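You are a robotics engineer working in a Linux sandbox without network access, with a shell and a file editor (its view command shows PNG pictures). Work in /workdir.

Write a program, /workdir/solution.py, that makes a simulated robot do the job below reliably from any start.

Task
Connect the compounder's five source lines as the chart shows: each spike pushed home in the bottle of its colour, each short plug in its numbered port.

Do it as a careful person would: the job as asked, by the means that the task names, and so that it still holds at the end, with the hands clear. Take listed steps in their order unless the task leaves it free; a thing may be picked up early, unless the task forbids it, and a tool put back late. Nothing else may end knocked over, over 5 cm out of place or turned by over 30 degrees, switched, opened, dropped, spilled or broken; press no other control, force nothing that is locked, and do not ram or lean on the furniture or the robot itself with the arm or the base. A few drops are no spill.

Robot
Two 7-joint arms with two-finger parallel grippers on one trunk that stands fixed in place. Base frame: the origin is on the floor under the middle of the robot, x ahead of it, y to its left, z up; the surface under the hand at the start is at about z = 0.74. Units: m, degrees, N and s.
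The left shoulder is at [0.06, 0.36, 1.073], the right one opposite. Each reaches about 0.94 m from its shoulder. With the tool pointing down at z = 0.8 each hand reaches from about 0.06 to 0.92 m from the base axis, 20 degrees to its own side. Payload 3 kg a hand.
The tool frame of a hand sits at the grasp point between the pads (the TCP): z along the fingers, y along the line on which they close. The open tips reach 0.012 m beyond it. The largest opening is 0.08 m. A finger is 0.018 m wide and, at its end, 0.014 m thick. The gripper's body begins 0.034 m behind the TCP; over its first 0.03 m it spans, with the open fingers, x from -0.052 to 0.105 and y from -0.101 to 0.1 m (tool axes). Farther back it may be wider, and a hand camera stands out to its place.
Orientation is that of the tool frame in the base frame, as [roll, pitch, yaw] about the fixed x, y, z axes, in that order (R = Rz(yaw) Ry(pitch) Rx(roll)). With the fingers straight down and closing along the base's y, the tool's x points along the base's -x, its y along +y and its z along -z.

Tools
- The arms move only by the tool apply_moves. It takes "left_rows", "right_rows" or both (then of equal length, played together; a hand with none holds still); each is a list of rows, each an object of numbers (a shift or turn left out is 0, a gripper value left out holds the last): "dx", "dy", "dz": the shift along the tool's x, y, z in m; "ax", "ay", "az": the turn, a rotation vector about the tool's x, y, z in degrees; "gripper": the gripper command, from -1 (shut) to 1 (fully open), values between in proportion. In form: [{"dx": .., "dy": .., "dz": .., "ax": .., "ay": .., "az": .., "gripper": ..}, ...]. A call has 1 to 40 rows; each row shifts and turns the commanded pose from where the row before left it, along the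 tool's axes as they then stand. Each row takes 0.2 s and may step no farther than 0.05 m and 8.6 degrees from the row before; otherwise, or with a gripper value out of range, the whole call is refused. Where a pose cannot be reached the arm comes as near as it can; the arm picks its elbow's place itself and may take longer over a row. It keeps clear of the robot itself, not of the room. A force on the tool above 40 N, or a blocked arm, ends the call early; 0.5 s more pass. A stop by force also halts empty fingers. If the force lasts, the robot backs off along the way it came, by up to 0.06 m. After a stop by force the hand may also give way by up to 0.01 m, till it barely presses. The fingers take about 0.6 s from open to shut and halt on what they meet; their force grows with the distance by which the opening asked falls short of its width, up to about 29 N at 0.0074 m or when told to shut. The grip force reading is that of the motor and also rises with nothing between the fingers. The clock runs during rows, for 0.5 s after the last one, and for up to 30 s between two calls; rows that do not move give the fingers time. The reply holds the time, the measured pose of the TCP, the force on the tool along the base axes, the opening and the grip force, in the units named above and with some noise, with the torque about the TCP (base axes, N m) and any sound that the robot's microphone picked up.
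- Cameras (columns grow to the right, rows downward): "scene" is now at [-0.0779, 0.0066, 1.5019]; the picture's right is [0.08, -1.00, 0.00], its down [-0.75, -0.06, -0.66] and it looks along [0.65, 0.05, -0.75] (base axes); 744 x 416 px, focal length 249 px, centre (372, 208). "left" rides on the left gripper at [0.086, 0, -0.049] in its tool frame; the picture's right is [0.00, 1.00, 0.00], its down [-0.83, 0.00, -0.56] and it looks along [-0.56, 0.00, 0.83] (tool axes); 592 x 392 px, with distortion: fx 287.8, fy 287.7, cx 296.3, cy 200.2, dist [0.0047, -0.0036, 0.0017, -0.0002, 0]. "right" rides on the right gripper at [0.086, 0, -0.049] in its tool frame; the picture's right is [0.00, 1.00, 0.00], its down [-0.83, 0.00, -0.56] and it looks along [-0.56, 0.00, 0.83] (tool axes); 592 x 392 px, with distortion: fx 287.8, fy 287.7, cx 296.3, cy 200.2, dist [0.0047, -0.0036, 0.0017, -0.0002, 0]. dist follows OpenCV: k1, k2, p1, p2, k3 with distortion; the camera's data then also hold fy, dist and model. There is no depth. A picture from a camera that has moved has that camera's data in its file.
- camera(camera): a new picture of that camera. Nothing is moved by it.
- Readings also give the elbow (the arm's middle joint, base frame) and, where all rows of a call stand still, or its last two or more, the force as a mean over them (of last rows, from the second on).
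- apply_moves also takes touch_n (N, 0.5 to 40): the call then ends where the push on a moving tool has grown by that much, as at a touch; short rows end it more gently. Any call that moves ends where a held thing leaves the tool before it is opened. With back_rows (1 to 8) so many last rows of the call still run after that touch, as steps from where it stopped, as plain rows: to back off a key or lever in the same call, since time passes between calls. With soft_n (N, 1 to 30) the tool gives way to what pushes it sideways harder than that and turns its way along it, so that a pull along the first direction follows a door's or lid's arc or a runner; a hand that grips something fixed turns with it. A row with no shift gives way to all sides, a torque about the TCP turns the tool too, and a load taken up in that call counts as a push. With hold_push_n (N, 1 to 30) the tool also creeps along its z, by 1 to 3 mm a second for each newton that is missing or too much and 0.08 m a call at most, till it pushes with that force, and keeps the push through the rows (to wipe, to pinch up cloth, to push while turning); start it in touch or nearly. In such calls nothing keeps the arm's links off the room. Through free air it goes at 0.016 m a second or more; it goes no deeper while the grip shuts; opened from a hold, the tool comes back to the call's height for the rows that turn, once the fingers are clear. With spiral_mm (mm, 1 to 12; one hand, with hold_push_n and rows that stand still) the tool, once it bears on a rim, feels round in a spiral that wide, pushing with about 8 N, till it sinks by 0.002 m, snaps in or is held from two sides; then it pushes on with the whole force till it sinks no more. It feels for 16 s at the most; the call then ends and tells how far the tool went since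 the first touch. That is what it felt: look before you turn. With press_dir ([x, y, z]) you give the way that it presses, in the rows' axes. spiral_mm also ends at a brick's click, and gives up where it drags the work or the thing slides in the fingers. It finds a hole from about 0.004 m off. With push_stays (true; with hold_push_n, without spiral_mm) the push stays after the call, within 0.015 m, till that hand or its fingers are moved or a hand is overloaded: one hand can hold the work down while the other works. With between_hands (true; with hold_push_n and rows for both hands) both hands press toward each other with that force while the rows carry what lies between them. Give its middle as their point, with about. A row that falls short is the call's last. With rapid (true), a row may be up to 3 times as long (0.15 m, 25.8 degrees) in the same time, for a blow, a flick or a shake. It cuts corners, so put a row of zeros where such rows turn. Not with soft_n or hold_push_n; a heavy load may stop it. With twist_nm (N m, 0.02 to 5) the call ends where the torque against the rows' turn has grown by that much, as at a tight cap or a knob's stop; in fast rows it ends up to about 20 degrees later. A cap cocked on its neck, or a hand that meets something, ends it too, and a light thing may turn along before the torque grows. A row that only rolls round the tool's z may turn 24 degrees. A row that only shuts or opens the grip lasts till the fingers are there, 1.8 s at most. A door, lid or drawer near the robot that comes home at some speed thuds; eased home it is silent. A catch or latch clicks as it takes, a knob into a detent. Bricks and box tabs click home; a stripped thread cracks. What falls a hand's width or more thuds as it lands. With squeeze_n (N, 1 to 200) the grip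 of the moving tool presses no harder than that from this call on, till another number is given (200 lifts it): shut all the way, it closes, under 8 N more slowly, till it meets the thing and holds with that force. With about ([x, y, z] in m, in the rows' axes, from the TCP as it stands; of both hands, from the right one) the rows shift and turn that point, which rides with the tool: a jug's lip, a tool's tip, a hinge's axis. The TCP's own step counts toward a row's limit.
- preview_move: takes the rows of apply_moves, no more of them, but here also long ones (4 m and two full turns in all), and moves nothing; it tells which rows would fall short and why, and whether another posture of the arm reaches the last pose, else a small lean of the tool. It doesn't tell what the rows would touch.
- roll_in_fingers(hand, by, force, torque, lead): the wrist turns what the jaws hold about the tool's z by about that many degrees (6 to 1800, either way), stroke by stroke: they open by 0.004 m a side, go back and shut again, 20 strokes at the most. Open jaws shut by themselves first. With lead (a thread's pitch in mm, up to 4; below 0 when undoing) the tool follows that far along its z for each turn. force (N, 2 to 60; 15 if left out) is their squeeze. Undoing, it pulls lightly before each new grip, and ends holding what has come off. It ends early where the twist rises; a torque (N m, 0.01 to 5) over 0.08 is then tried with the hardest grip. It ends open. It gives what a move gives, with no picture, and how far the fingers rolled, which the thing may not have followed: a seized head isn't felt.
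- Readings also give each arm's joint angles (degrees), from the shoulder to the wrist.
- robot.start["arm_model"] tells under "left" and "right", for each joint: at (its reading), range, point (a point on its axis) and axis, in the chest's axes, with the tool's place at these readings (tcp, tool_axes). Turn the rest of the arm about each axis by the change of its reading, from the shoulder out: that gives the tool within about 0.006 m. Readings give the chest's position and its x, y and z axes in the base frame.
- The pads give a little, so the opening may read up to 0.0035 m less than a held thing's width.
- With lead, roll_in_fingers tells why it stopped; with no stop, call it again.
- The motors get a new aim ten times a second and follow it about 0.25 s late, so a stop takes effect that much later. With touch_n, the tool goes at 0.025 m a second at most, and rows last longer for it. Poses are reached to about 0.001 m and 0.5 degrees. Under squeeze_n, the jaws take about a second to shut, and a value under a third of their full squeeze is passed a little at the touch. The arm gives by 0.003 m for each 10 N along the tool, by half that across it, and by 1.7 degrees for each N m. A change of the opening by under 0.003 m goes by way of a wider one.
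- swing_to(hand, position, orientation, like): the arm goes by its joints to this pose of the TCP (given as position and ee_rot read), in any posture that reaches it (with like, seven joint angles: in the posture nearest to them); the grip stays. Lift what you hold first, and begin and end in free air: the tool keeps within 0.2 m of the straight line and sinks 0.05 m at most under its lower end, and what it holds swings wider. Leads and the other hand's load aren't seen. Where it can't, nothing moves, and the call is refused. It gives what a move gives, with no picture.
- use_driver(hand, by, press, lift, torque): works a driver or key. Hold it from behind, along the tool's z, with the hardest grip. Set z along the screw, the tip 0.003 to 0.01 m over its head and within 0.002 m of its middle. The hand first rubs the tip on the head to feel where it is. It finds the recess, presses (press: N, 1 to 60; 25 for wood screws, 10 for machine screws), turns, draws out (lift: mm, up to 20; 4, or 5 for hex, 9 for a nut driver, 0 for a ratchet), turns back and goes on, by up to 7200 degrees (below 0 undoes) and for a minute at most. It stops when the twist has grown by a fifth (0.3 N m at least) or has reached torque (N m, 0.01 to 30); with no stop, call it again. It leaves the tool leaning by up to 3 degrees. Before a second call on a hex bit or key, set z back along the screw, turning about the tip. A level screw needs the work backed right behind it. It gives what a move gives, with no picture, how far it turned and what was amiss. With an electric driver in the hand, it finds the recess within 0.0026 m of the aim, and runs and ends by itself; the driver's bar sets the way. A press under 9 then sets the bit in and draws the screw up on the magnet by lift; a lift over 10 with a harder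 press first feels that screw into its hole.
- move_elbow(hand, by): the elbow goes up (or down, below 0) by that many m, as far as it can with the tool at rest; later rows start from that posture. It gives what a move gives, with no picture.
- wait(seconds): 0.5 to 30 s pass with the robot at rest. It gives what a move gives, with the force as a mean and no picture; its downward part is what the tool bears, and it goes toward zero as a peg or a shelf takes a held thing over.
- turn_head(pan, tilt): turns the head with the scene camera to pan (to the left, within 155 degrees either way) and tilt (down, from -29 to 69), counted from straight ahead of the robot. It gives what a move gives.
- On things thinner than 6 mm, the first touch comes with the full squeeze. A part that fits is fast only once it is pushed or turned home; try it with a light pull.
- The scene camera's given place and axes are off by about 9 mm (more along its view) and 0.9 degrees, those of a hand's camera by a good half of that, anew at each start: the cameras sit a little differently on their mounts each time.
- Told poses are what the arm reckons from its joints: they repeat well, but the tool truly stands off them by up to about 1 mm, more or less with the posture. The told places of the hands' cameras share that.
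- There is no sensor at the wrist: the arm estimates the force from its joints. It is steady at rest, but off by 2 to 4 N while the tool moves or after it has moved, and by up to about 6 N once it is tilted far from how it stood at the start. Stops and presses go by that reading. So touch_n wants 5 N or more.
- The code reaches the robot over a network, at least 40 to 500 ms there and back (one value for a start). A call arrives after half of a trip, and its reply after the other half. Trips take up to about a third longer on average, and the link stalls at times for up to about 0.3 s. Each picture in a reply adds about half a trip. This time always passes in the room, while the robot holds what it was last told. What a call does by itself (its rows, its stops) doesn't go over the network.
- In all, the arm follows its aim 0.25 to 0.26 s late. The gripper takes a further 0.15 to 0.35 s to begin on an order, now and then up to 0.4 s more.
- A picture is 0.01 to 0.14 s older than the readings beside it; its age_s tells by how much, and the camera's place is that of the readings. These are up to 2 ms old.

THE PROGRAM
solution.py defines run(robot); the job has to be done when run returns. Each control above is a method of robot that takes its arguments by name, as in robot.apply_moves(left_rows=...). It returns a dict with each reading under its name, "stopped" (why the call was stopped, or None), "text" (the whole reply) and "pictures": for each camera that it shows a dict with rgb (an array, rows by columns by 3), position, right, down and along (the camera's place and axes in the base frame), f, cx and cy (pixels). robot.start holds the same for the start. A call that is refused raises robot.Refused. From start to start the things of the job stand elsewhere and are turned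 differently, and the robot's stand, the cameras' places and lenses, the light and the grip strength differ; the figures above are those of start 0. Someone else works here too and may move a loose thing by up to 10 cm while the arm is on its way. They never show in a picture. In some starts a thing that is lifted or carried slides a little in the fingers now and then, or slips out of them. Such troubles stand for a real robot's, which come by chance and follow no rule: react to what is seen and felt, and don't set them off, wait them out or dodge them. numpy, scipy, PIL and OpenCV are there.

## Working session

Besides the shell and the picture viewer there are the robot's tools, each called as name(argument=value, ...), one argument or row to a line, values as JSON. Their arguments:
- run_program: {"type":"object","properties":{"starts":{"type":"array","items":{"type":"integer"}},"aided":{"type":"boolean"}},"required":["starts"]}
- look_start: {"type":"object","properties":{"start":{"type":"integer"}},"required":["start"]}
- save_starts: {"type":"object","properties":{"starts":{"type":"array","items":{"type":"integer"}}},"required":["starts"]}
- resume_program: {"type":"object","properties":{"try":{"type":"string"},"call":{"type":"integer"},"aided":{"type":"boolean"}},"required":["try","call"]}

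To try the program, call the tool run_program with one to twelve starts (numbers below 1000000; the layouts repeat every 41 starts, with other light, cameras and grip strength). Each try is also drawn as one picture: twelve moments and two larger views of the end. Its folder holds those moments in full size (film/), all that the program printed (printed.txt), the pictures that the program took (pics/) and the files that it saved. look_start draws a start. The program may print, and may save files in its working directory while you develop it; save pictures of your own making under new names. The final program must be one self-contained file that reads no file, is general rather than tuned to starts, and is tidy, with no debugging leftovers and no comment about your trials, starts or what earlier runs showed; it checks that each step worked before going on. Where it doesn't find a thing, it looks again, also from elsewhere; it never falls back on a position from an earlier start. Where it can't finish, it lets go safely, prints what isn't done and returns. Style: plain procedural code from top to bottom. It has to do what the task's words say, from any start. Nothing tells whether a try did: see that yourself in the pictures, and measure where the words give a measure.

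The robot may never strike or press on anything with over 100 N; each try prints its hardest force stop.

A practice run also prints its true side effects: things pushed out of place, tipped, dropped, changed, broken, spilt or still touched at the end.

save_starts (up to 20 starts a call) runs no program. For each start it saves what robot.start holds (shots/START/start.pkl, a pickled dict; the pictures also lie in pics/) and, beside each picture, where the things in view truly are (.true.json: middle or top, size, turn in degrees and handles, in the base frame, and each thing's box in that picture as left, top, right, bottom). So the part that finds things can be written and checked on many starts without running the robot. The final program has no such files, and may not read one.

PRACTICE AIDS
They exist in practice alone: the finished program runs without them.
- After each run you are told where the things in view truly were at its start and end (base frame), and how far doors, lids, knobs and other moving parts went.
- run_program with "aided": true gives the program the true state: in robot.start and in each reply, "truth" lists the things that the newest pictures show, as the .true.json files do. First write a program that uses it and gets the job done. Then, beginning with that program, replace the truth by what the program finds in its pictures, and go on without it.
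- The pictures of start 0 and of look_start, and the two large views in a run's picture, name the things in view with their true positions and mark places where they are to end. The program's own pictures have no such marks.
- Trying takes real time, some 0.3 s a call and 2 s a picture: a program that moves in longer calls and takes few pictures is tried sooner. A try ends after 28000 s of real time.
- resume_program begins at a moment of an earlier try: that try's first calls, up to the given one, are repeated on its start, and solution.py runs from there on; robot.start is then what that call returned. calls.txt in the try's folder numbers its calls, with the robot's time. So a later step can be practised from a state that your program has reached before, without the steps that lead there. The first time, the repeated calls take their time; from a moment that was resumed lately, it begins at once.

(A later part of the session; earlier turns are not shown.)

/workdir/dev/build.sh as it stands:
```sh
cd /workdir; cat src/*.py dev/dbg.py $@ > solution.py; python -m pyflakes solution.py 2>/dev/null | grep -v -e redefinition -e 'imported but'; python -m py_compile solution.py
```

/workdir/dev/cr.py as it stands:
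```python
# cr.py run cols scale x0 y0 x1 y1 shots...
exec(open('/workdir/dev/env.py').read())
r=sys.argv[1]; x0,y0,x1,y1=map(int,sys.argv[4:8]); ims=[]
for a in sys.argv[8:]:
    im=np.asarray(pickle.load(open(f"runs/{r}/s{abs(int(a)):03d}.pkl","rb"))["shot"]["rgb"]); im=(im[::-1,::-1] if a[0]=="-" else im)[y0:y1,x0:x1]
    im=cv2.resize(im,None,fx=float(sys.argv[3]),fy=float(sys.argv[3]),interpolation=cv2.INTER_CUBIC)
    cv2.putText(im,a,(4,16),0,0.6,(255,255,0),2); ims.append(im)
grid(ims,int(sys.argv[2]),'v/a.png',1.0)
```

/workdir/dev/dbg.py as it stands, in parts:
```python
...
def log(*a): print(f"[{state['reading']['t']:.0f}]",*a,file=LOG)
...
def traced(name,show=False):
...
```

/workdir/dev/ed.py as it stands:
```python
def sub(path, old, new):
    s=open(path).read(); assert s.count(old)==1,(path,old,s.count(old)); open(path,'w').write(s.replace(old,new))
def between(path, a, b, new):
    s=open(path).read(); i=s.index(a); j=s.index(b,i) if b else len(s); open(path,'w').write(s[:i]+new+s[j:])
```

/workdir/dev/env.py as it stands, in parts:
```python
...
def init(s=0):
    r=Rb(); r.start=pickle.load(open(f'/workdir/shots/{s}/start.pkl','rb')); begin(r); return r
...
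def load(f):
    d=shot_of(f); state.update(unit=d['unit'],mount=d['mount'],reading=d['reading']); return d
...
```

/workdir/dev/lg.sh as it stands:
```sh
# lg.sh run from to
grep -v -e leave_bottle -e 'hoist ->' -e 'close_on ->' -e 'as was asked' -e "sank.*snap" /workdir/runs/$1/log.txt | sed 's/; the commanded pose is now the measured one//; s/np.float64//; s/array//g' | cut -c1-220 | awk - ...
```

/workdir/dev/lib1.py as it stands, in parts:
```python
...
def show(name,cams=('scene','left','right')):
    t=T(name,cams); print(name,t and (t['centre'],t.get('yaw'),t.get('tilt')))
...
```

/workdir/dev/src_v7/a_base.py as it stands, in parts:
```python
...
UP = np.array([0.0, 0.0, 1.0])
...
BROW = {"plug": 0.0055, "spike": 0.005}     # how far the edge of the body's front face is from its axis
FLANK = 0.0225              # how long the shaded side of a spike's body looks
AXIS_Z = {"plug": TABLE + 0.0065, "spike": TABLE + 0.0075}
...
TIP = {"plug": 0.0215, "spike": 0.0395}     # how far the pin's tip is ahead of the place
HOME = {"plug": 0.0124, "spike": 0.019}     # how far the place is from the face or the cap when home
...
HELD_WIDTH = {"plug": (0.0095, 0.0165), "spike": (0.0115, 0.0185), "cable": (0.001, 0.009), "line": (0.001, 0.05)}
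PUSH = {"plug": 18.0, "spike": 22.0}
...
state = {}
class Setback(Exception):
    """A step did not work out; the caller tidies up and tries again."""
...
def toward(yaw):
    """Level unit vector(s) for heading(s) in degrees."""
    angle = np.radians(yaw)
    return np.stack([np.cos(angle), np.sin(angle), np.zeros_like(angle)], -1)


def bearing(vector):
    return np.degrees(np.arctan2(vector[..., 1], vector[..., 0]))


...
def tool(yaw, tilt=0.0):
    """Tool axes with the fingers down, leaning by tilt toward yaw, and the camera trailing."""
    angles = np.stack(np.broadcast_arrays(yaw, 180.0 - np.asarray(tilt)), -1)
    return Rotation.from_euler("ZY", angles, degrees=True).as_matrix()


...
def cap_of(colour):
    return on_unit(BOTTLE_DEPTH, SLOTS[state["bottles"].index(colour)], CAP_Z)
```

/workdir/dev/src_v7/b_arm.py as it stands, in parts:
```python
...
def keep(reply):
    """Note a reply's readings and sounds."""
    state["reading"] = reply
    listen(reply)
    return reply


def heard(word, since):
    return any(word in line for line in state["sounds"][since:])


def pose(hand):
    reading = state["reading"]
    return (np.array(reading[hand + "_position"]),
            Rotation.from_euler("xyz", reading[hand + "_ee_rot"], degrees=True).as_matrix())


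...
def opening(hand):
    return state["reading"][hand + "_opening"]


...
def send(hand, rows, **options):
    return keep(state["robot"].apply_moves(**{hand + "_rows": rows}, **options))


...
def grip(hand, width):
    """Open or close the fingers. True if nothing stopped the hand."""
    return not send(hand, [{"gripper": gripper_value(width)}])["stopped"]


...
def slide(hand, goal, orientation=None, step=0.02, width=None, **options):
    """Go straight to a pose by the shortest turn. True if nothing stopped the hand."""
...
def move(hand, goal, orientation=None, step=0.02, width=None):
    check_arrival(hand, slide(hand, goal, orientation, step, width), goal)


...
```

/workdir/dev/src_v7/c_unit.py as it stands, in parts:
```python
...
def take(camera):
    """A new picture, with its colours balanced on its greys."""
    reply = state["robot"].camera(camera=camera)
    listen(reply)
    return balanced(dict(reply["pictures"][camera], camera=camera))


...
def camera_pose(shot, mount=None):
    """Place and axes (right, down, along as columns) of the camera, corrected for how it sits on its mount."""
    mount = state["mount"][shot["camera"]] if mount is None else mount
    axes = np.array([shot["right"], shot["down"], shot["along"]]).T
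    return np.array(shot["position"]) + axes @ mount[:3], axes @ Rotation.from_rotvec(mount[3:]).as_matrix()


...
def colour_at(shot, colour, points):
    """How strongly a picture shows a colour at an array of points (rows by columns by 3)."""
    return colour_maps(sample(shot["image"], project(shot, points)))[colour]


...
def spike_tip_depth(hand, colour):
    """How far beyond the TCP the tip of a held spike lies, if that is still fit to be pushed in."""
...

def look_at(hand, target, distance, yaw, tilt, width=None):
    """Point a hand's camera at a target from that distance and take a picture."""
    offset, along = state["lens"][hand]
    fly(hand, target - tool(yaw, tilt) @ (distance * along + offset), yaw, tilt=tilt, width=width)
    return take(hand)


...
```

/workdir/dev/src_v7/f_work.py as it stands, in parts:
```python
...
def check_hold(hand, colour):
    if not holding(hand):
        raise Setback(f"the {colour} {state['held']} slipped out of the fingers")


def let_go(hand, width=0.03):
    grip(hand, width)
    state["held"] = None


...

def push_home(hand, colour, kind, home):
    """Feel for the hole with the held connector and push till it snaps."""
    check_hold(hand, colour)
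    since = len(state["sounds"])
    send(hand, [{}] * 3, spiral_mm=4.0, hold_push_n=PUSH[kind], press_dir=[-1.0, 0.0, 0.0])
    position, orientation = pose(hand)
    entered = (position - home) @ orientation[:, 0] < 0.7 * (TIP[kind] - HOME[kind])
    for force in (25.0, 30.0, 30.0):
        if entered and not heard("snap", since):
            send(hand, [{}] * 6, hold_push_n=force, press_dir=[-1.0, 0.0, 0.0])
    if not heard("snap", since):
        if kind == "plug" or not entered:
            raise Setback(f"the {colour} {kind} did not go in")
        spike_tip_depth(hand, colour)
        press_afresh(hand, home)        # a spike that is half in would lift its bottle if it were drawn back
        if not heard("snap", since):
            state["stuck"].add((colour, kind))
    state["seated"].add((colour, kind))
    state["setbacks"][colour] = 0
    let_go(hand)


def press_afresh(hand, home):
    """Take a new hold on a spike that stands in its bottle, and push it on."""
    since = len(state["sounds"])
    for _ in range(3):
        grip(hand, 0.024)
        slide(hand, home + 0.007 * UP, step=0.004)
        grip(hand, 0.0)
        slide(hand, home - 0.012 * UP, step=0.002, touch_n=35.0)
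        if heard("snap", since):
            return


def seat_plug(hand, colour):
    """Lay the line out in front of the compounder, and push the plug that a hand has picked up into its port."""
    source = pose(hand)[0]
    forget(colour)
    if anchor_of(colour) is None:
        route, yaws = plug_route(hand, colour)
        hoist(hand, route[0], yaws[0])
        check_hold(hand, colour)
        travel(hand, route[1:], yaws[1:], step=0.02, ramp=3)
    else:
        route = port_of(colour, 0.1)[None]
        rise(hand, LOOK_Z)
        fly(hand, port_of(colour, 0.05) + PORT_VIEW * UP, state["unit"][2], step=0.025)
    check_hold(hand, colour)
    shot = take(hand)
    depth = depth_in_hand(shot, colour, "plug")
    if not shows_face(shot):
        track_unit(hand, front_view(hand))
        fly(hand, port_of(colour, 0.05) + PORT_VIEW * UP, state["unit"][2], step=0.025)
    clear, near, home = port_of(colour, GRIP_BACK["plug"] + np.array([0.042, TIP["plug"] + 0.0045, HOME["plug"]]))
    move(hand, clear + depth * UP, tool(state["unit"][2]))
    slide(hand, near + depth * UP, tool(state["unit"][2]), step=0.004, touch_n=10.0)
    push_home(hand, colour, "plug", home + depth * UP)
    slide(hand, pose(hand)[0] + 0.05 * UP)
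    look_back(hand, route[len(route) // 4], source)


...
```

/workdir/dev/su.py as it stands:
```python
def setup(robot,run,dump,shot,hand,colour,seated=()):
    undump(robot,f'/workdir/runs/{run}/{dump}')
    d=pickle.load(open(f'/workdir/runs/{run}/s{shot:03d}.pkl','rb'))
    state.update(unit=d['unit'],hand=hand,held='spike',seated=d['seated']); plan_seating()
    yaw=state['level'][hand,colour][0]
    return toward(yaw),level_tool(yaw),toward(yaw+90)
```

View /workdir/v/a.png

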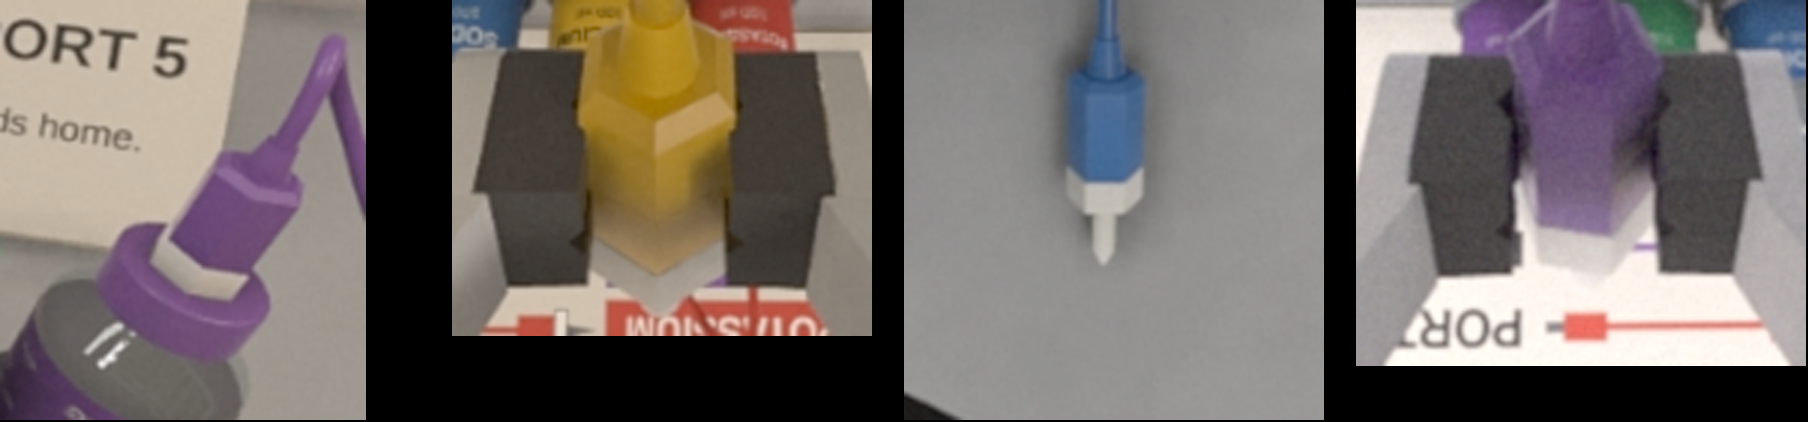

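View /workdir/v/b.png

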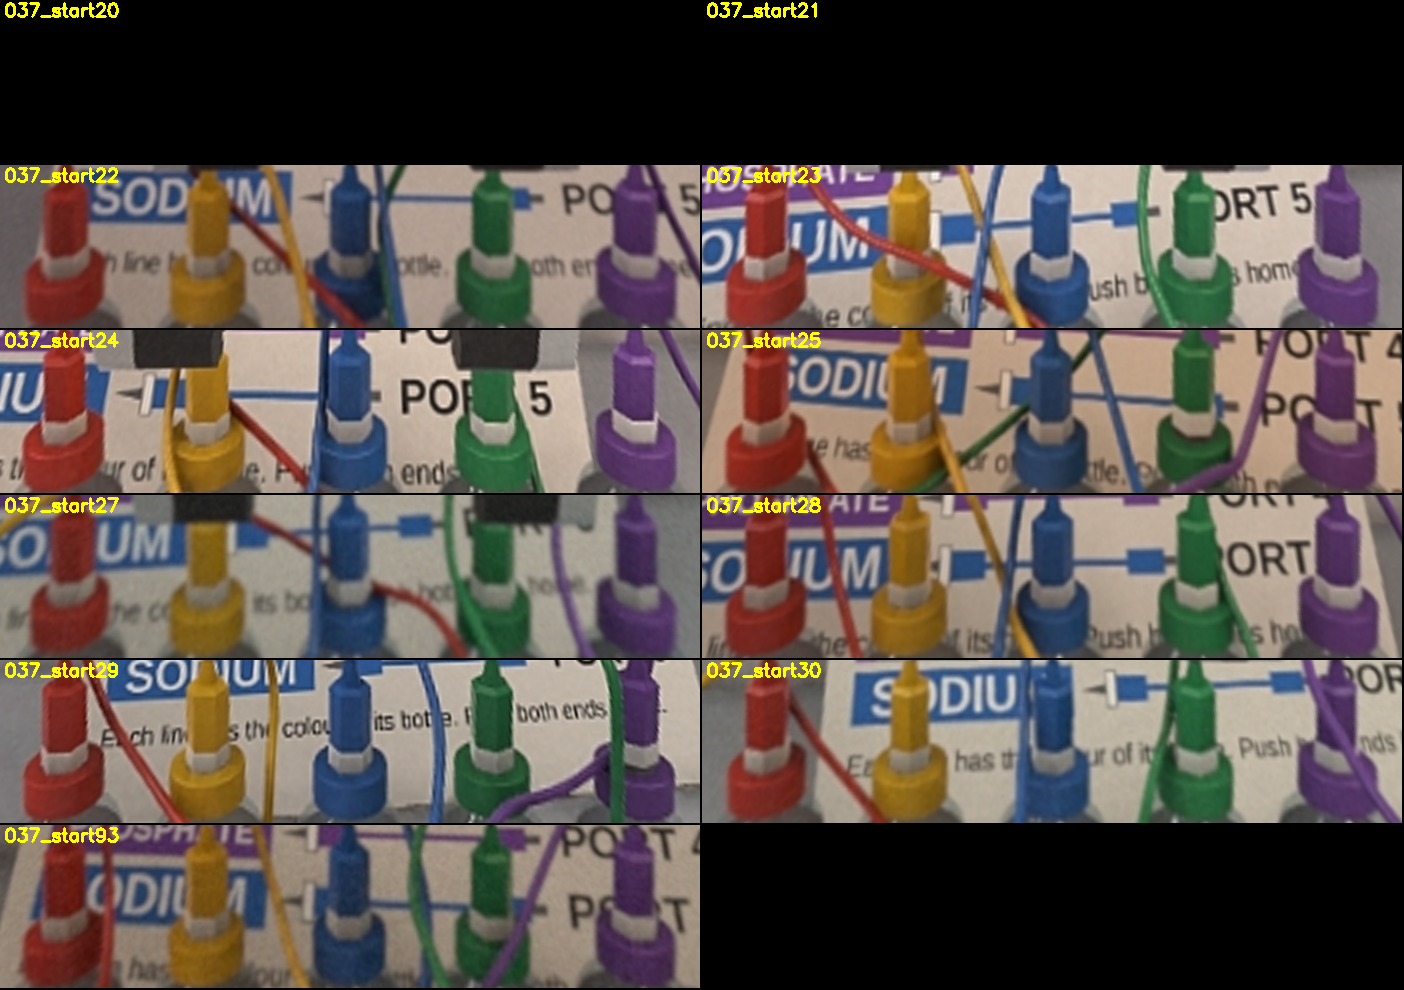

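```bash
cd /workdir; cat > dev/e31.py <<'E'
def truth_z(colour):
    take('scene'); return [(t['name'],t['centre'],t.get('yaw'),t.get('tilt')) for t in state['truth'] or [] if t['name'] in (f'{colour} line spike','magnesium bottle')]
def run(robot):
    hand,colour='right','green'
    ahead,level,left=setup(robot,'046_start39','d0613.pkz',60,hand,colour)
    cap=cap_of(colour)-spike_tip_depth(hand,colour)*ahead
    move(hand, cap + 0.06 * UP, level)
    slide(hand, cap + (TIP["spike"] + 0.003) * UP, level, step=0.004, touch_n=10.0)
    push_home(hand, colour, "spike", cap + HOME["spike"] * UP)
    take(hand); grip(hand,0.07); take(hand)
    look_at('left',cap+0.02*UP-0.02*ahead,0.24,state['unit'][2]-100,36.0)
    cap=cap_of(colour)
    slide(hand,cap-0.05*ahead+0.019*UP,level); take(hand); take('left')
    low=tool(state['unit'][2]+180,-70.0)
    slide(hand,cap-0.05*ahead+0.0*UP,low,width=0.036); take(hand)
    slide(hand,cap-0.03*ahead-0.001*UP,low,step=0.004,touch_n=6.0); take(hand); take('left')
    grip(hand,0.0); log('closed',opening(hand)); take(hand)
    for i in range(5):
        ok=slide(hand,pose(hand)[0]-0.008*left+0.001*ahead,step=0.002,touch_n=12.0); keep(robot.wait(seconds=0.5))
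        log(i,ok,pose(hand)[0],state['reading']['right_force'],opening(hand)); take(hand)
    take('left'); grip(hand,0.02)
    slide(hand,cap-0.05*ahead+0.019*UP,level,width=0.07); take(hand); take('left'); log(state['truth'])
E
sh dev/build.sh dev/su.py dev/e31.py
```

```text
(no output)
```

resume_program(
  try="046_start39",
  call=308,
)

```text
start 39: the program ran to its end; ended at 699 s after 42 calls; force stops 0; side effects: none; picture: runs/051_start39/film.png
truly, at the start (base frame, m): red source line middle [0.648, -0.198, 0.743]; red line spike middle [0.768, -0.145, 0.747], turned -76.0 degrees; red line plug middle [0.777, -0.188, 0.746], turned -76.0 degrees; yellow source line middle [0.696, 0.439, 0.743]; yellow line spike middle [0.82, 0.481, 0.747], turned -81.0 degrees; yellow line plug middle [0.825, 0.437, 0.746], turned -81.0 degrees; blue source line middle [0.503, -0.303, 0.743]; blue line spike middle [0.626, -0.258, 0.747], turned -80.0 degrees; blue line plug middle [0.632, -0.302, 0.746], turned -80.0 degrees; green source line middle [0.566, -0.086, 0.743]; green line spike middle [0.695, -0.059, 0.747], turned -88.0 degrees; green line plug middle [0.694, -0.103, 0.746], turned -88.0 degrees; purple source line middle [0.622, 0.367, 0.743]; purple line spike middle [0.753, 0.37, 0.747], turned -98.0 degrees; purple line plug middle [0.744, 0.327, 0.746], turned -98.0 degrees; potassium bottle middle [0.689, 0.258, 0.814], turned -81.0 degrees
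truly, at the end (base frame, m): red source line middle [0.419, -0.005, 0.747]; red line spike middle [0.245, -0.142, 0.747], turned 134.0 degrees; red line plug middle [0.577, 0.125, 0.771], turned -81.0 degrees; yellow source line middle [0.383, 0.153, 0.749]; yellow line spike middle [0.294, -0.037, 0.747], turned -22.0 degrees; blue source line middle [0.474, -0.125, 0.746]; blue line spike middle [0.31, -0.253, 0.747], turned 126.0 degrees; blue line plug middle [0.595, 0.012, 0.771], turned -81.0 degrees; green source line middle [0.638, 0.094, 0.833]; green line spike middle [0.716, 0.09, 0.875], turned 86.0 degrees; green line plug middle [0.567, 0.181, 0.772], turned -80.0 degrees; purple source line middle [0.493, -0.036, 0.752]; purple line spike middle [0.393, 0.051, 0.747], turned 25.0 degrees; purple line plug middle [0.586, 0.068, 0.771], turned -81.0 degrees; magnesium bottle middle [0.716, 0.09, 0.814], turned -81.0 degrees; phosphate bottle middle [0.726, 0.033, 0.814], turned -81.0 degrees
```

```bash
cd /workdir; cat runs/051_start39/log.txt | grep -v shot | cut -c1-200; python dev/cr.py 051_start39 5 1.1 130 100 460 392 2 3 -4 5 -6 7 8 -9 10 11 12 13 14 15 -16 17 -18
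```

```text
[652]    depth 7.5 [] 0.0157
[652]    pivot -1.0 []
[660]    ! row 3 (right hand): it sank and bears again, or is held from two sides [] [0.7085 0.0888 0.8856] [-1.5, -2.0, 2.6]
[664]    !  ['heard: snap'] [0.7109 0.0898 0.8794] [-5.3, -4.6, 27.5]
[666]    pushed green spike [-0.0051 -0.0009  0.0019] ['heard: snap'] 10
[679] closed 0.0032
[683] 0 True [0.6894 0.0771 0.8651] [-1.4, -1.9, -0.3] 0.0032
[686] 1 True [0.6918 0.0691 0.8653] [-1.9, -0.6, 0.2] 0.0032
[689] 2 True [0.6945 0.063  0.8652] [0.0, 3.0, -0.2] 0.0032
[692] 3 True [0.6967 0.0556 0.8652] [0.2, 3.1, -0.2] 0.0032
[695] 4 True [0.6995 0.046  0.8658] [-0.4, -0.2, -0.2] 0.0032
[699] None
```

View /workdir/v/a.png

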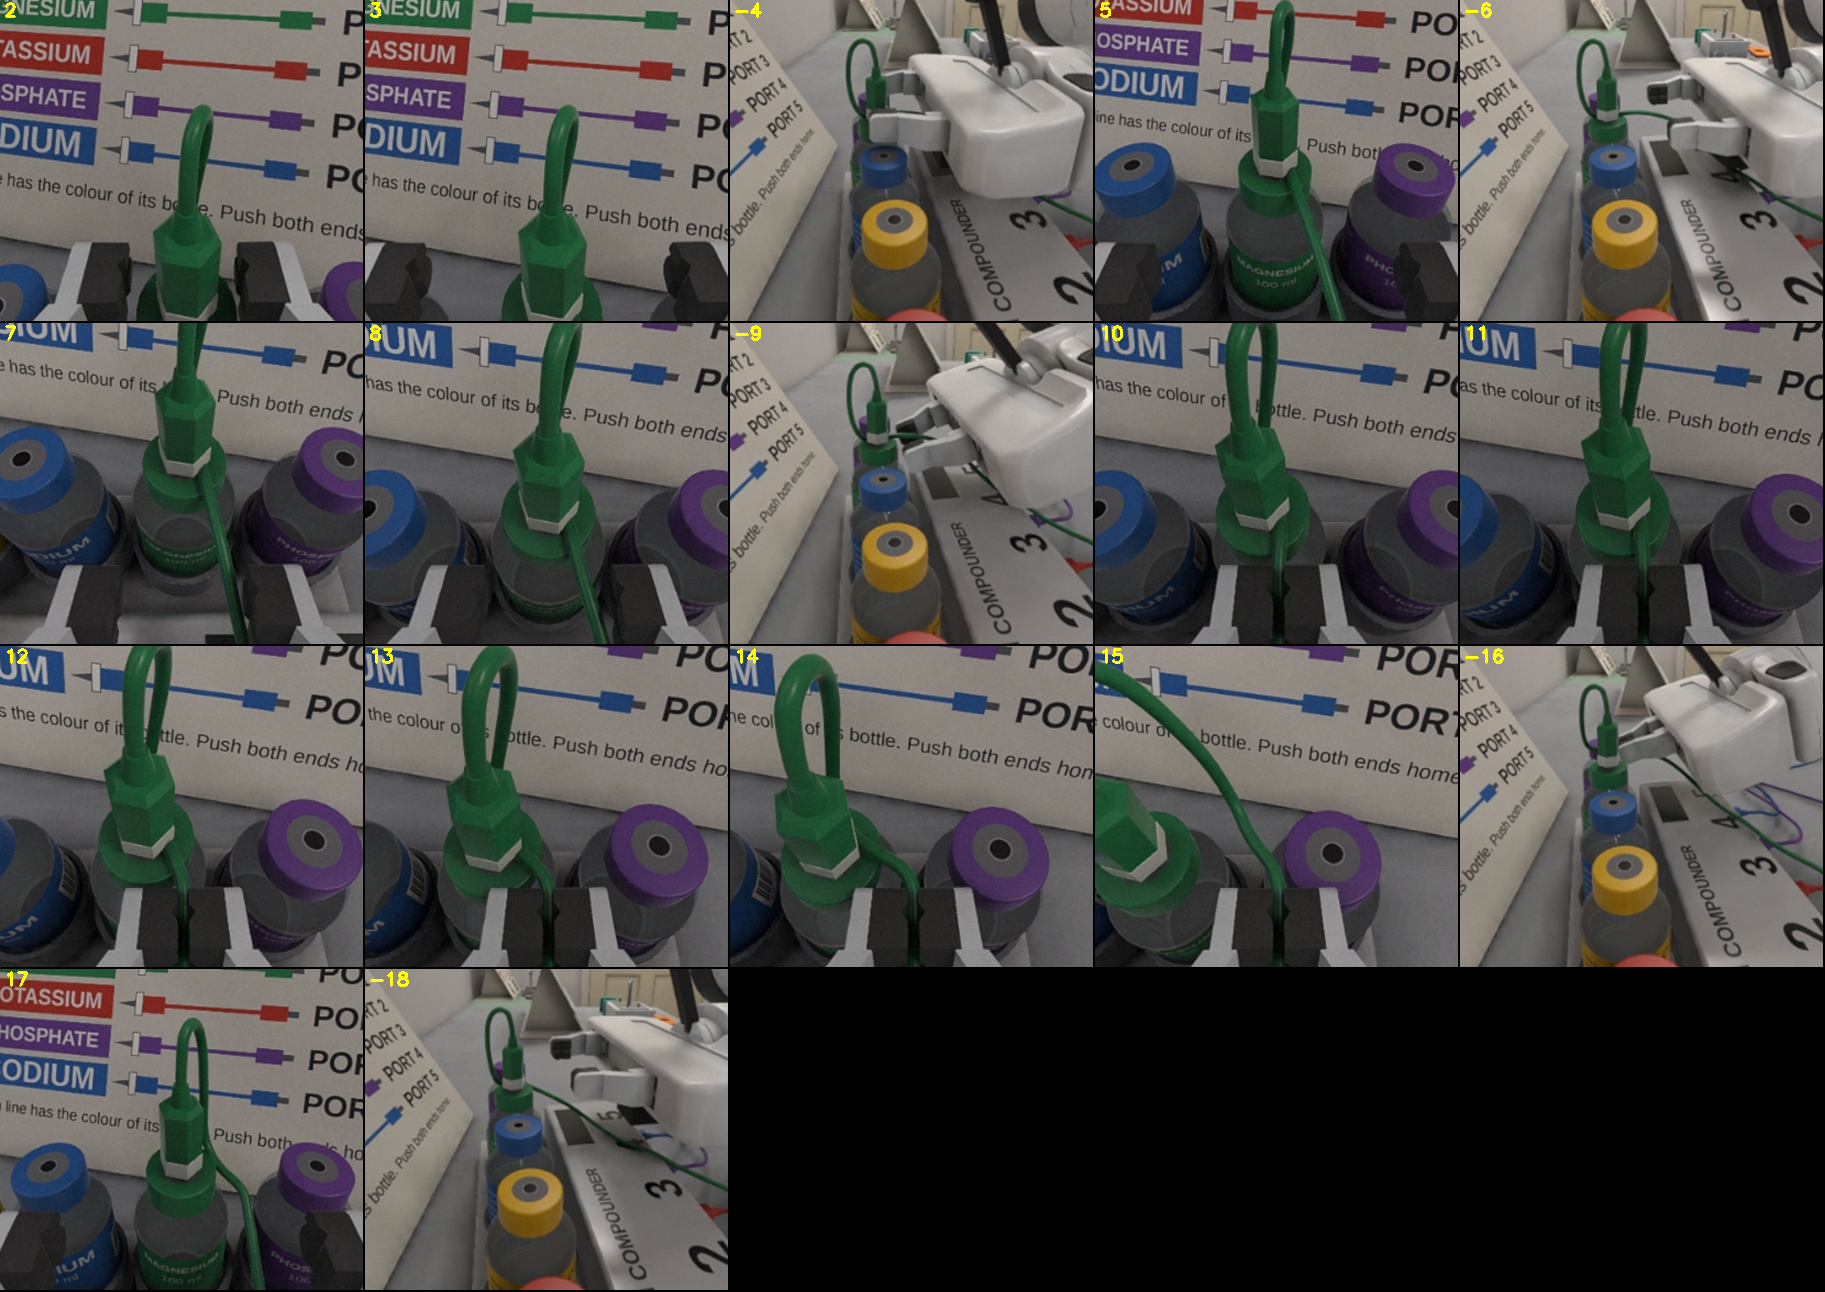

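```bash
cd /workdir; cat > dev/g1.py <<'E'
exec(open('/workdir/dev/env.py').read())
init(0); state['bottles']=['red','yellow','blue','green','purple']
def profile(shot,colour,radius,heights,half):
    cap=cap_of(colour); facing=bearing(camera_pose(shot)[0]-cap)
    ring=cap+radius*toward(facing+np.linspace(-half,half,15))
    return colour_at(shot,colour,ring[:,None]+heights[:,None]*UP)
def flange_gap(shot,colour,show=None):
    z=np.arange(-0.025,0.02,0.00025); out=[]
    for radius,lo,hi in ((0.008,0.001,0.013),(0.014,-0.018,-0.006)):
        p=profile(shot,colour,radius,z,45.0)
        g=np.median(ndimage.gaussian_filter1d(p,3.0,axis=1,order=1),0)
        g[(z<lo)|(z>hi)]=-1
        out+= [z[g.argmax()],g.max()/np.percentile(p,90)]
        if show is not None: show.append(p)
    return out
if __name__=='__main__':
  ims=[]
  for r in sorted(glob.glob('runs/046*')+glob.glob('runs/037*')):
    if sum('pushed' in l and 'spike' in l for l in open(r+'/log.txt'))<5: continue
    f=sorted(glob.glob(f'{r}/s*.pkl'))[-1]; d=load(f)
    if pose(d['shot']['camera'])[0][2]<0.9 or len(d['seated'])<10: continue
    sh=[]; o=[flange_gap(d['shot'],c,sh) for c in state['bottles']]
    print(r[5:],' | '.join('%5.1f %5.1f %5.1f (%.2f %.2f)'%(a*1e3,c*1e3,(a-c)*1e3,b,e) for a,b,c,e in o))
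  for n in (2,5,7,8,17):
    d=load(f'runs/051_start39/s{n:03d}.pkl'); a,b,c,e=flange_gap(d['shot'],'green'); print(n,'%5.1f %5.1f %5.1f (%.2f %.2f)'%(a*1e3,c*1e3,(a-c)*1e3,b,e))
E
python dev/g1.py
```

```text
037_start22   8.5 -14.0  22.5 (0.06 0.05) |   8.5 -14.5  23.0 (0.05 0.04) |   8.8 -13.7  22.5 (0.06 0.02) |   9.5 -13.2  22.8 (0.06 0.05) |   9.3 -13.7  23.0 (0.07 0.05)
037_start23   8.5 -14.2  22.8 (0.07 0.05) |  12.3 -14.2  26.5 (0.08 0.04) |   8.3 -14.2  22.5 (0.07 0.05) |   8.8 -13.5  22.3 (0.07 0.05) |   8.3 -14.0  22.3 (0.08 0.05)
037_start24   8.5 -13.7  22.3 (0.08 0.06) |   8.3 -14.5  22.8 (0.06 0.04) |   9.0 -13.2  22.3 (0.08 0.05) |   8.5 -14.0  22.5 (0.07 0.05) |   9.3 -13.5  22.8 (0.09 0.06)
037_start25   8.0 -14.0  22.0 (0.07 0.05) |   8.0 -14.5  22.5 (0.06 0.05) |   8.8 -14.0  22.8 (0.06 0.05) |  12.3  -6.2  18.5 (0.07 0.01) |   8.8 -13.7  22.5 (0.07 0.06)
037_start27   9.5 -13.5  23.0 (0.05 0.04) |   9.3 -13.7  23.0 (0.05 0.04) |  11.0 -12.7  23.8 (0.06 0.04) |  10.0 -12.7  22.8 (0.06 0.04) |   9.5 -13.7  23.3 (0.07 0.05)
037_start28   8.8 -13.7  22.5 (0.07 0.05) |   9.0 -14.2  23.3 (0.05 0.04) |   9.0 -13.2  22.3 (0.07 0.05) |   9.3 -13.7  23.0 (0.07 0.05) |   9.0 -13.7  22.8 (0.07 0.05)
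037_start29   8.3 -14.0  22.3 (0.08 0.06) |   8.0 -13.7  21.8 (0.06 0.05) |   8.3 -14.0  22.3 (0.08 0.06) |   8.8 -11.7  20.5 (0.07 0.02) |  10.8 -14.0  24.8 (0.07 0.06)
037_start30   9.3 -13.5  22.8 (0.06 0.05) |   8.8 -14.0  22.8 (0.05 0.04) |   8.8 -13.7  22.5 (0.07 0.05) |   8.8 -13.7  22.5 (0.06 0.05) |   9.3 -13.7  23.0 (0.07 0.05)
037_start93   8.3 -13.7  22.0 (0.06 0.04) |   8.0 -14.5  22.5 (0.05 0.04) |   8.8 -14.0  22.8 (0.06 0.05) |   9.0 -14.0  23.0 (0.07 0.04) |   8.8 -14.7  23.5 (0.07 0.05)
046_start31   9.3 -13.2  22.5 (0.05 0.04) |   9.0 -14.0  23.0 (0.05 0.04) |   8.8 -13.7  22.5 (0.06 0.05) |   9.5 -13.7  23.3 (0.06 0.04) |   9.3 -13.7  23.0 (0.07 0.05)
046_start32   8.5 -14.2  22.8 (0.07 0.05) |   9.3 -13.7  23.0 (0.05 0.04) |   8.8 -13.5  22.3 (0.07 0.05) |   9.0 -13.7  22.8 (0.06 0.05) |   8.8 -13.7  22.5 (0.07 0.05)
046_start33   8.8 -13.7  22.5 (0.07 0.05) |   8.5 -14.2  22.8 (0.06 0.04) |   8.8 -13.7  22.5 (0.07 0.05) |   9.3 -13.7  23.0 (0.07 0.05) |   8.8 -14.0  22.8 (0.07 0.06)
046_start35   9.5 -13.2  22.8 (0.07 0.05) |   8.3 -14.5  22.8 (0.06 0.04) |   8.8 -13.7  22.5 (0.07 0.05) |   9.3 -13.7  23.0 (0.07 0.05) |   8.8 -13.7  22.5 (0.08 0.05)
046_start36   9.3 -13.5  22.8 (0.06 0.05) |   9.0 -14.2  23.3 (0.05 0.04) |   9.5 -13.0  22.5 (0.07 0.05) |   9.3 -13.2  22.5 (0.06 0.05) |   9.0 -13.7  22.8 (0.07 0.05)
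046_start37   8.8 -13.5  22.3 (0.06 0.05) |   8.8 -14.0  22.8 (0.05 0.04) |   9.0 -14.2  23.3 (0.06 0.05) |   9.5 -13.7  23.3 (0.06 0.05) |  12.3 -12.7  25.0 (0.07 0.05)
046_start38   9.0 -13.5  22.5 (0.07 0.05) |   9.0 -14.5  23.5 (0.06 0.04) |   9.0 -13.5  22.5 (0.07 0.05) |   9.0 -13.7  22.8 (0.07 0.05) |   8.8 -13.7  22.5 (0.08 0.06)
046_start39   9.5 -13.5  23.0 (0.06 0.05) |   9.3 -14.2  23.5 (0.05 0.04) |   9.3 -13.7  23.0 (0.07 0.05) |  12.0 -13.2  25.3 (0.06 0.05) |   9.5 -13.2  22.8 (0.08 0.05)
046_start40   8.8 -13.7  22.5 (0.05 0.05) |   8.3 -14.2  22.5 (0.05 0.04) |   8.5 -14.0  22.5 (0.06 0.05) |   8.8 -14.0  22.8 (0.06 0.05) |   8.8 -14.2  23.0 (0.07 0.05)
046_start61   9.0 -13.5  22.5 (0.07 0.05) |   8.8 -14.0  22.8 (0.05 0.04) |   8.5 -13.5  22.0 (0.07 0.05) |   9.0 -11.5  20.5 (0.07 0.03) |   9.3 -13.2  22.5 (0.08 0.05)
046_start62   8.5 -13.7  22.3 (0.07 0.05) |  10.3 -13.7  24.0 (0.06 0.04) |   9.5 -13.2  22.8 (0.07 0.04) |   9.0 -14.0  23.0 (0.07 0.05) |   8.8 -14.0  22.8 (0.07 0.05)
2  11.8 -18.0  29.8 (0.08 nan)
5  11.3 -14.0  25.3 (0.09 0.06)
7  11.5 -15.0  26.5 (0.08 0.03)
8  12.0  -6.2  18.3 (0.05 0.02)
17  11.3 -14.7  26.0 (0.08 0.06)/workdir/dev/g1.py:13: RuntimeWarning: invalid value encountered in scalar divide
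  out+= [z[g.argmax()],g.max()/np.percentile(p,90)]
```

```bash
cd /workdir; cat > /tmp/p1.py <<'E'
exec(open('/workdir/dev/ed.py').read())
sub('src/a_base.py','''FLANK = 0.0225 ''','''CAP_TO_BODY = 0.0227        # from a cap's lower rim up to the coloured body of a spike that is home
FLANK = 0.0225 ''')
sub('src/c_unit.py','''def look_at(hand,''','''def flange_gap(shot, colour):
    """How far a spike's flange is above its cap, by the lower rims of the spike's body and of the cap."""
    cap = cap_of(colour)
    front = toward(bearing(camera_pose(shot)[0] - cap) + np.linspace(-45.0, 45.0, 15))[:, None]
    rims = []
    for radius, lowest, highest in ((0.008, 0.004, 0.018), (0.014, -0.019, -0.009)):
        heights = np.arange(lowest, highest, 0.00025)
        strength = colour_at(shot, colour, cap + radius * front + heights[:, None] * UP)
        rims.append(heights[np.median(ndimage.gaussian_filter1d(strength, 3.0, order=1), 0).argmax()])
    return rims[0] - rims[1] - CAP_TO_BODY


def look_at(hand,''')
between('src/f_work.py','def push_home(','def seat_plug(','''def push_home(hand, colour, kind, home):
    """Feel for the hole with the held connector and push till it snaps."""
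    check_hold(hand, colour)
    since = len(state["sounds"])
    send(hand, [{}] * 3, spiral_mm=4.0, hold_push_n=PUSH[kind], press_dir=[-1.0, 0.0, 0.0])
    position, orientation = pose(hand)
    entered = (position - home) @ orientation[:, 0] < 0.7 * (TIP[kind] - HOME[kind])
    for force in (25.0, 30.0, 30.0):
        if entered and not heard("snap", since):
            send(hand, [{}] * 6, hold_push_n=force, press_dir=[-1.0, 0.0, 0.0])
    if not heard("snap", since):
        if kind == "plug" or not entered:
            raise Setback(f"the {colour} {kind} did not go in")
        spike_tip_depth(hand, colour)
        press_afresh(hand, home, orientation)       # a spike that is half in would lift its bottle if drawn back
    state["seated"].add((colour, kind))
    state["setbacks"][colour] = 0
    let_go(hand)


def press_afresh(hand, home, level):
    """Take a new hold on a spike that stands in its bottle, and push it on."""
    grip(hand, 0.03)
    slide(hand, home + 0.007 * UP, level, step=0.01)
    grip(hand, 0.0)
    slide(hand, home - 0.012 * UP, level, step=0.002, touch_n=35.0)
    grip(hand, 0.03)


def draw_cable_aside(hand, colour, side):
    """Pinch the cable that comes out from under a spike's flange toward a level hand, and draw it to one side."""
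    position, level = pose(hand)
    cap, ahead, left = cap_of(colour), toward(state["unit"][2]), toward(state["unit"][2] + 90.0)
    slide(hand, cap - 0.05 * ahead, tool(bearing(level[:, 2]) + 180.0, -70.0), width=0.06)
    slide(hand, cap - 0.031 * ahead, step=0.004, touch_n=8.0)
    grip(hand, 0.0)
    if HELD_WIDTH["cable"][0] < opening(hand) < HELD_WIDTH["cable"][1]:
        slide(hand, cap - 0.031 * ahead + 0.045 * side * left + 0.004 * UP, step=0.003, touch_n=10.0)
    grip(hand, 0.02)
    slide(hand, pose(hand)[0] + 0.025 * UP)
    slide(hand, position, level)


def settle_spike(hand, colour, home, level, since):
    """True once a spike has snapped in and its flange lies on the cap; a cable may have got in between."""
    for side in (1, -1, 1, -1, 0):
        slide(hand, home - 0.045 * level[:, 2], level, step=0.015)
        flush = flange_gap(take(hand), colour) < 0.0012
        if flush and heard("snap", since):
            return True
        if side and not flush:
            draw_cable_aside(hand, colour, side)
        if side:
            press_afresh(hand, home, level)
    return False


''')
sub('src/f_work.py','''    push_home(hand, colour, "spike", cap + HOME["spike"] * UP)
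''','''    since, home = len(state["sounds"]), cap + HOME["spike"] * UP
    push_home(hand, colour, "spike", home)
    if not settle_spike(hand, colour, home, level, since):
        state["stuck"].add((colour, "spike"))
''')
E
python /tmp/p1.py; cat >> dev/dbg.py <<'E'
_flange_gap=flange_gap
def flange_gap(shot,colour):
    r=_flange_gap(shot,colour); log('   gap',colour,'%.2f'%(r*1e3)); return r
traced('draw_cable_aside')
E
cat > dev/e32.py <<'E'
def run(robot):
    hand,colour='right','green'
    ahead,level,left=setup(robot,'046_start39','d0613.pkz',60,hand,colour)
    cap=cap_of(colour)-spike_tip_depth(hand,colour)*ahead
    move(hand, cap + 0.06 * UP, level)
    slide(hand, cap + (TIP["spike"] + 0.003) * UP, level, step=0.004, touch_n=10.0)
    since, home = len(state["sounds"]), cap + HOME["spike"] * UP
    push_home(hand, colour, "spike", home)
    log(settle_spike(hand, colour, home, level, since))
_grip=grip
def grip(hand,width):
    if width==0.02: take(hand)
    r=_grip(hand,width)
    if width==0.0: log('closed',opening(hand)); take(hand)
    return r
E
sh dev/build.sh dev/su.py dev/e32.py
```

```text
(no output)
```

resume_program(
  try="046_start39",
  call=308,
)

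```text
start 39: the program ran to its end; ended at 693 s after 26 calls; force stops 0; side effects: none; picture: runs/052_start39/film.png
truly, at the start (base frame, m): red source line middle [0.648, -0.198, 0.743]; red line spike middle [0.768, -0.145, 0.747], turned -76.0 degrees; red line plug middle [0.777, -0.188, 0.746], turned -76.0 degrees; yellow source line middle [0.696, 0.439, 0.743]; yellow line spike middle [0.82, 0.481, 0.747], turned -81.0 degrees; yellow line plug middle [0.825, 0.437, 0.746], turned -81.0 degrees; blue source line middle [0.503, -0.303, 0.743]; blue line spike middle [0.626, -0.258, 0.747], turned -80.0 degrees; blue line plug middle [0.632, -0.302, 0.746], turned -80.0 degrees; green source line middle [0.566, -0.086, 0.743]; green line spike middle [0.695, -0.059, 0.747], turned -88.0 degrees; green line plug middle [0.694, -0.103, 0.746], turned -88.0 degrees; purple source line middle [0.622, 0.367, 0.743]; purple line spike middle [0.753, 0.37, 0.747], turned -98.0 degrees; purple line plug middle [0.744, 0.327, 0.746], turned -98.0 degrees; potassium bottle middle [0.689, 0.258, 0.814], turned -81.0 degrees
truly, at the end (base frame, m): red source line middle [0.419, -0.005, 0.747]; red line spike middle [0.245, -0.142, 0.747], turned 134.0 degrees; yellow source line middle [0.383, 0.153, 0.749]; yellow line spike middle [0.294, -0.037, 0.747], turned -22.0 degrees; blue source line middle [0.474, -0.125, 0.746]; blue line spike middle [0.31, -0.253, 0.747], turned 126.0 degrees; green source line middle [0.623, 0.092, 0.833]; green line spike middle [0.716, 0.089, 0.872], turned -7.0 degrees; purple line spike middle [0.393, 0.051, 0.747], turned 25.0 degrees; magnesium bottle middle [0.716, 0.089, 0.814], turned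 -79.0 degrees; phosphate bottle middle [0.725, 0.033, 0.814], turned -81.0 degrees; sodium bottle middle [0.707, 0.146, 0.814], turned -81.0 degrees; nutrition compounder middle [0.664, 0.139, 0.771], turned -81.0 degrees; calcium bottle middle [0.698, 0.202, 0.814], turned -81.0 degrees; potassium bottle middle [0.689, 0.258, 0.814], turned -81.0 degrees; line chart middle [0.9, 0.117, 0.873], turned -92.0 degrees
```

```bash
cd /workdir; sh dev/lg.sh 052_start39 | cut -c1-200; python dev/cr.py 052_start39 5 1.1 130 100 460 392 $(ls runs/052_start39/s*.pkl | sed 's/.*\/s0*//; s/.pkl//' | tail -n +2)
```

```text
(1) [652]    depth 7.5 [] 0.0157
[652]    pivot -1.0 []
[660]    ! row 3 (right hand): it sank and bears again, or is held from two sides [] [0.7085 0.0889 0.8857] [-2.1, -2.2, 2.9]
[664]    !  ['heard: snap'] [0.7107 0.0896 0.8801] [-4.4, -5.2, 24.1]
[666]    pushed green spike [-0.0038 -0.0009  0.0016] ['heard: snap'] 10
(2) [668]    gap green 2.80
[668] draw_cable_aside right green 1
[672] closed 0.0032
(3) (4) [682] press_afresh right [0.7097 0.0884 0.885 ] [[ 0.      0.1572  0.9876]
[686] closed 0.0154
(5) (6) [693]    gap green 1.05
[693] True
```

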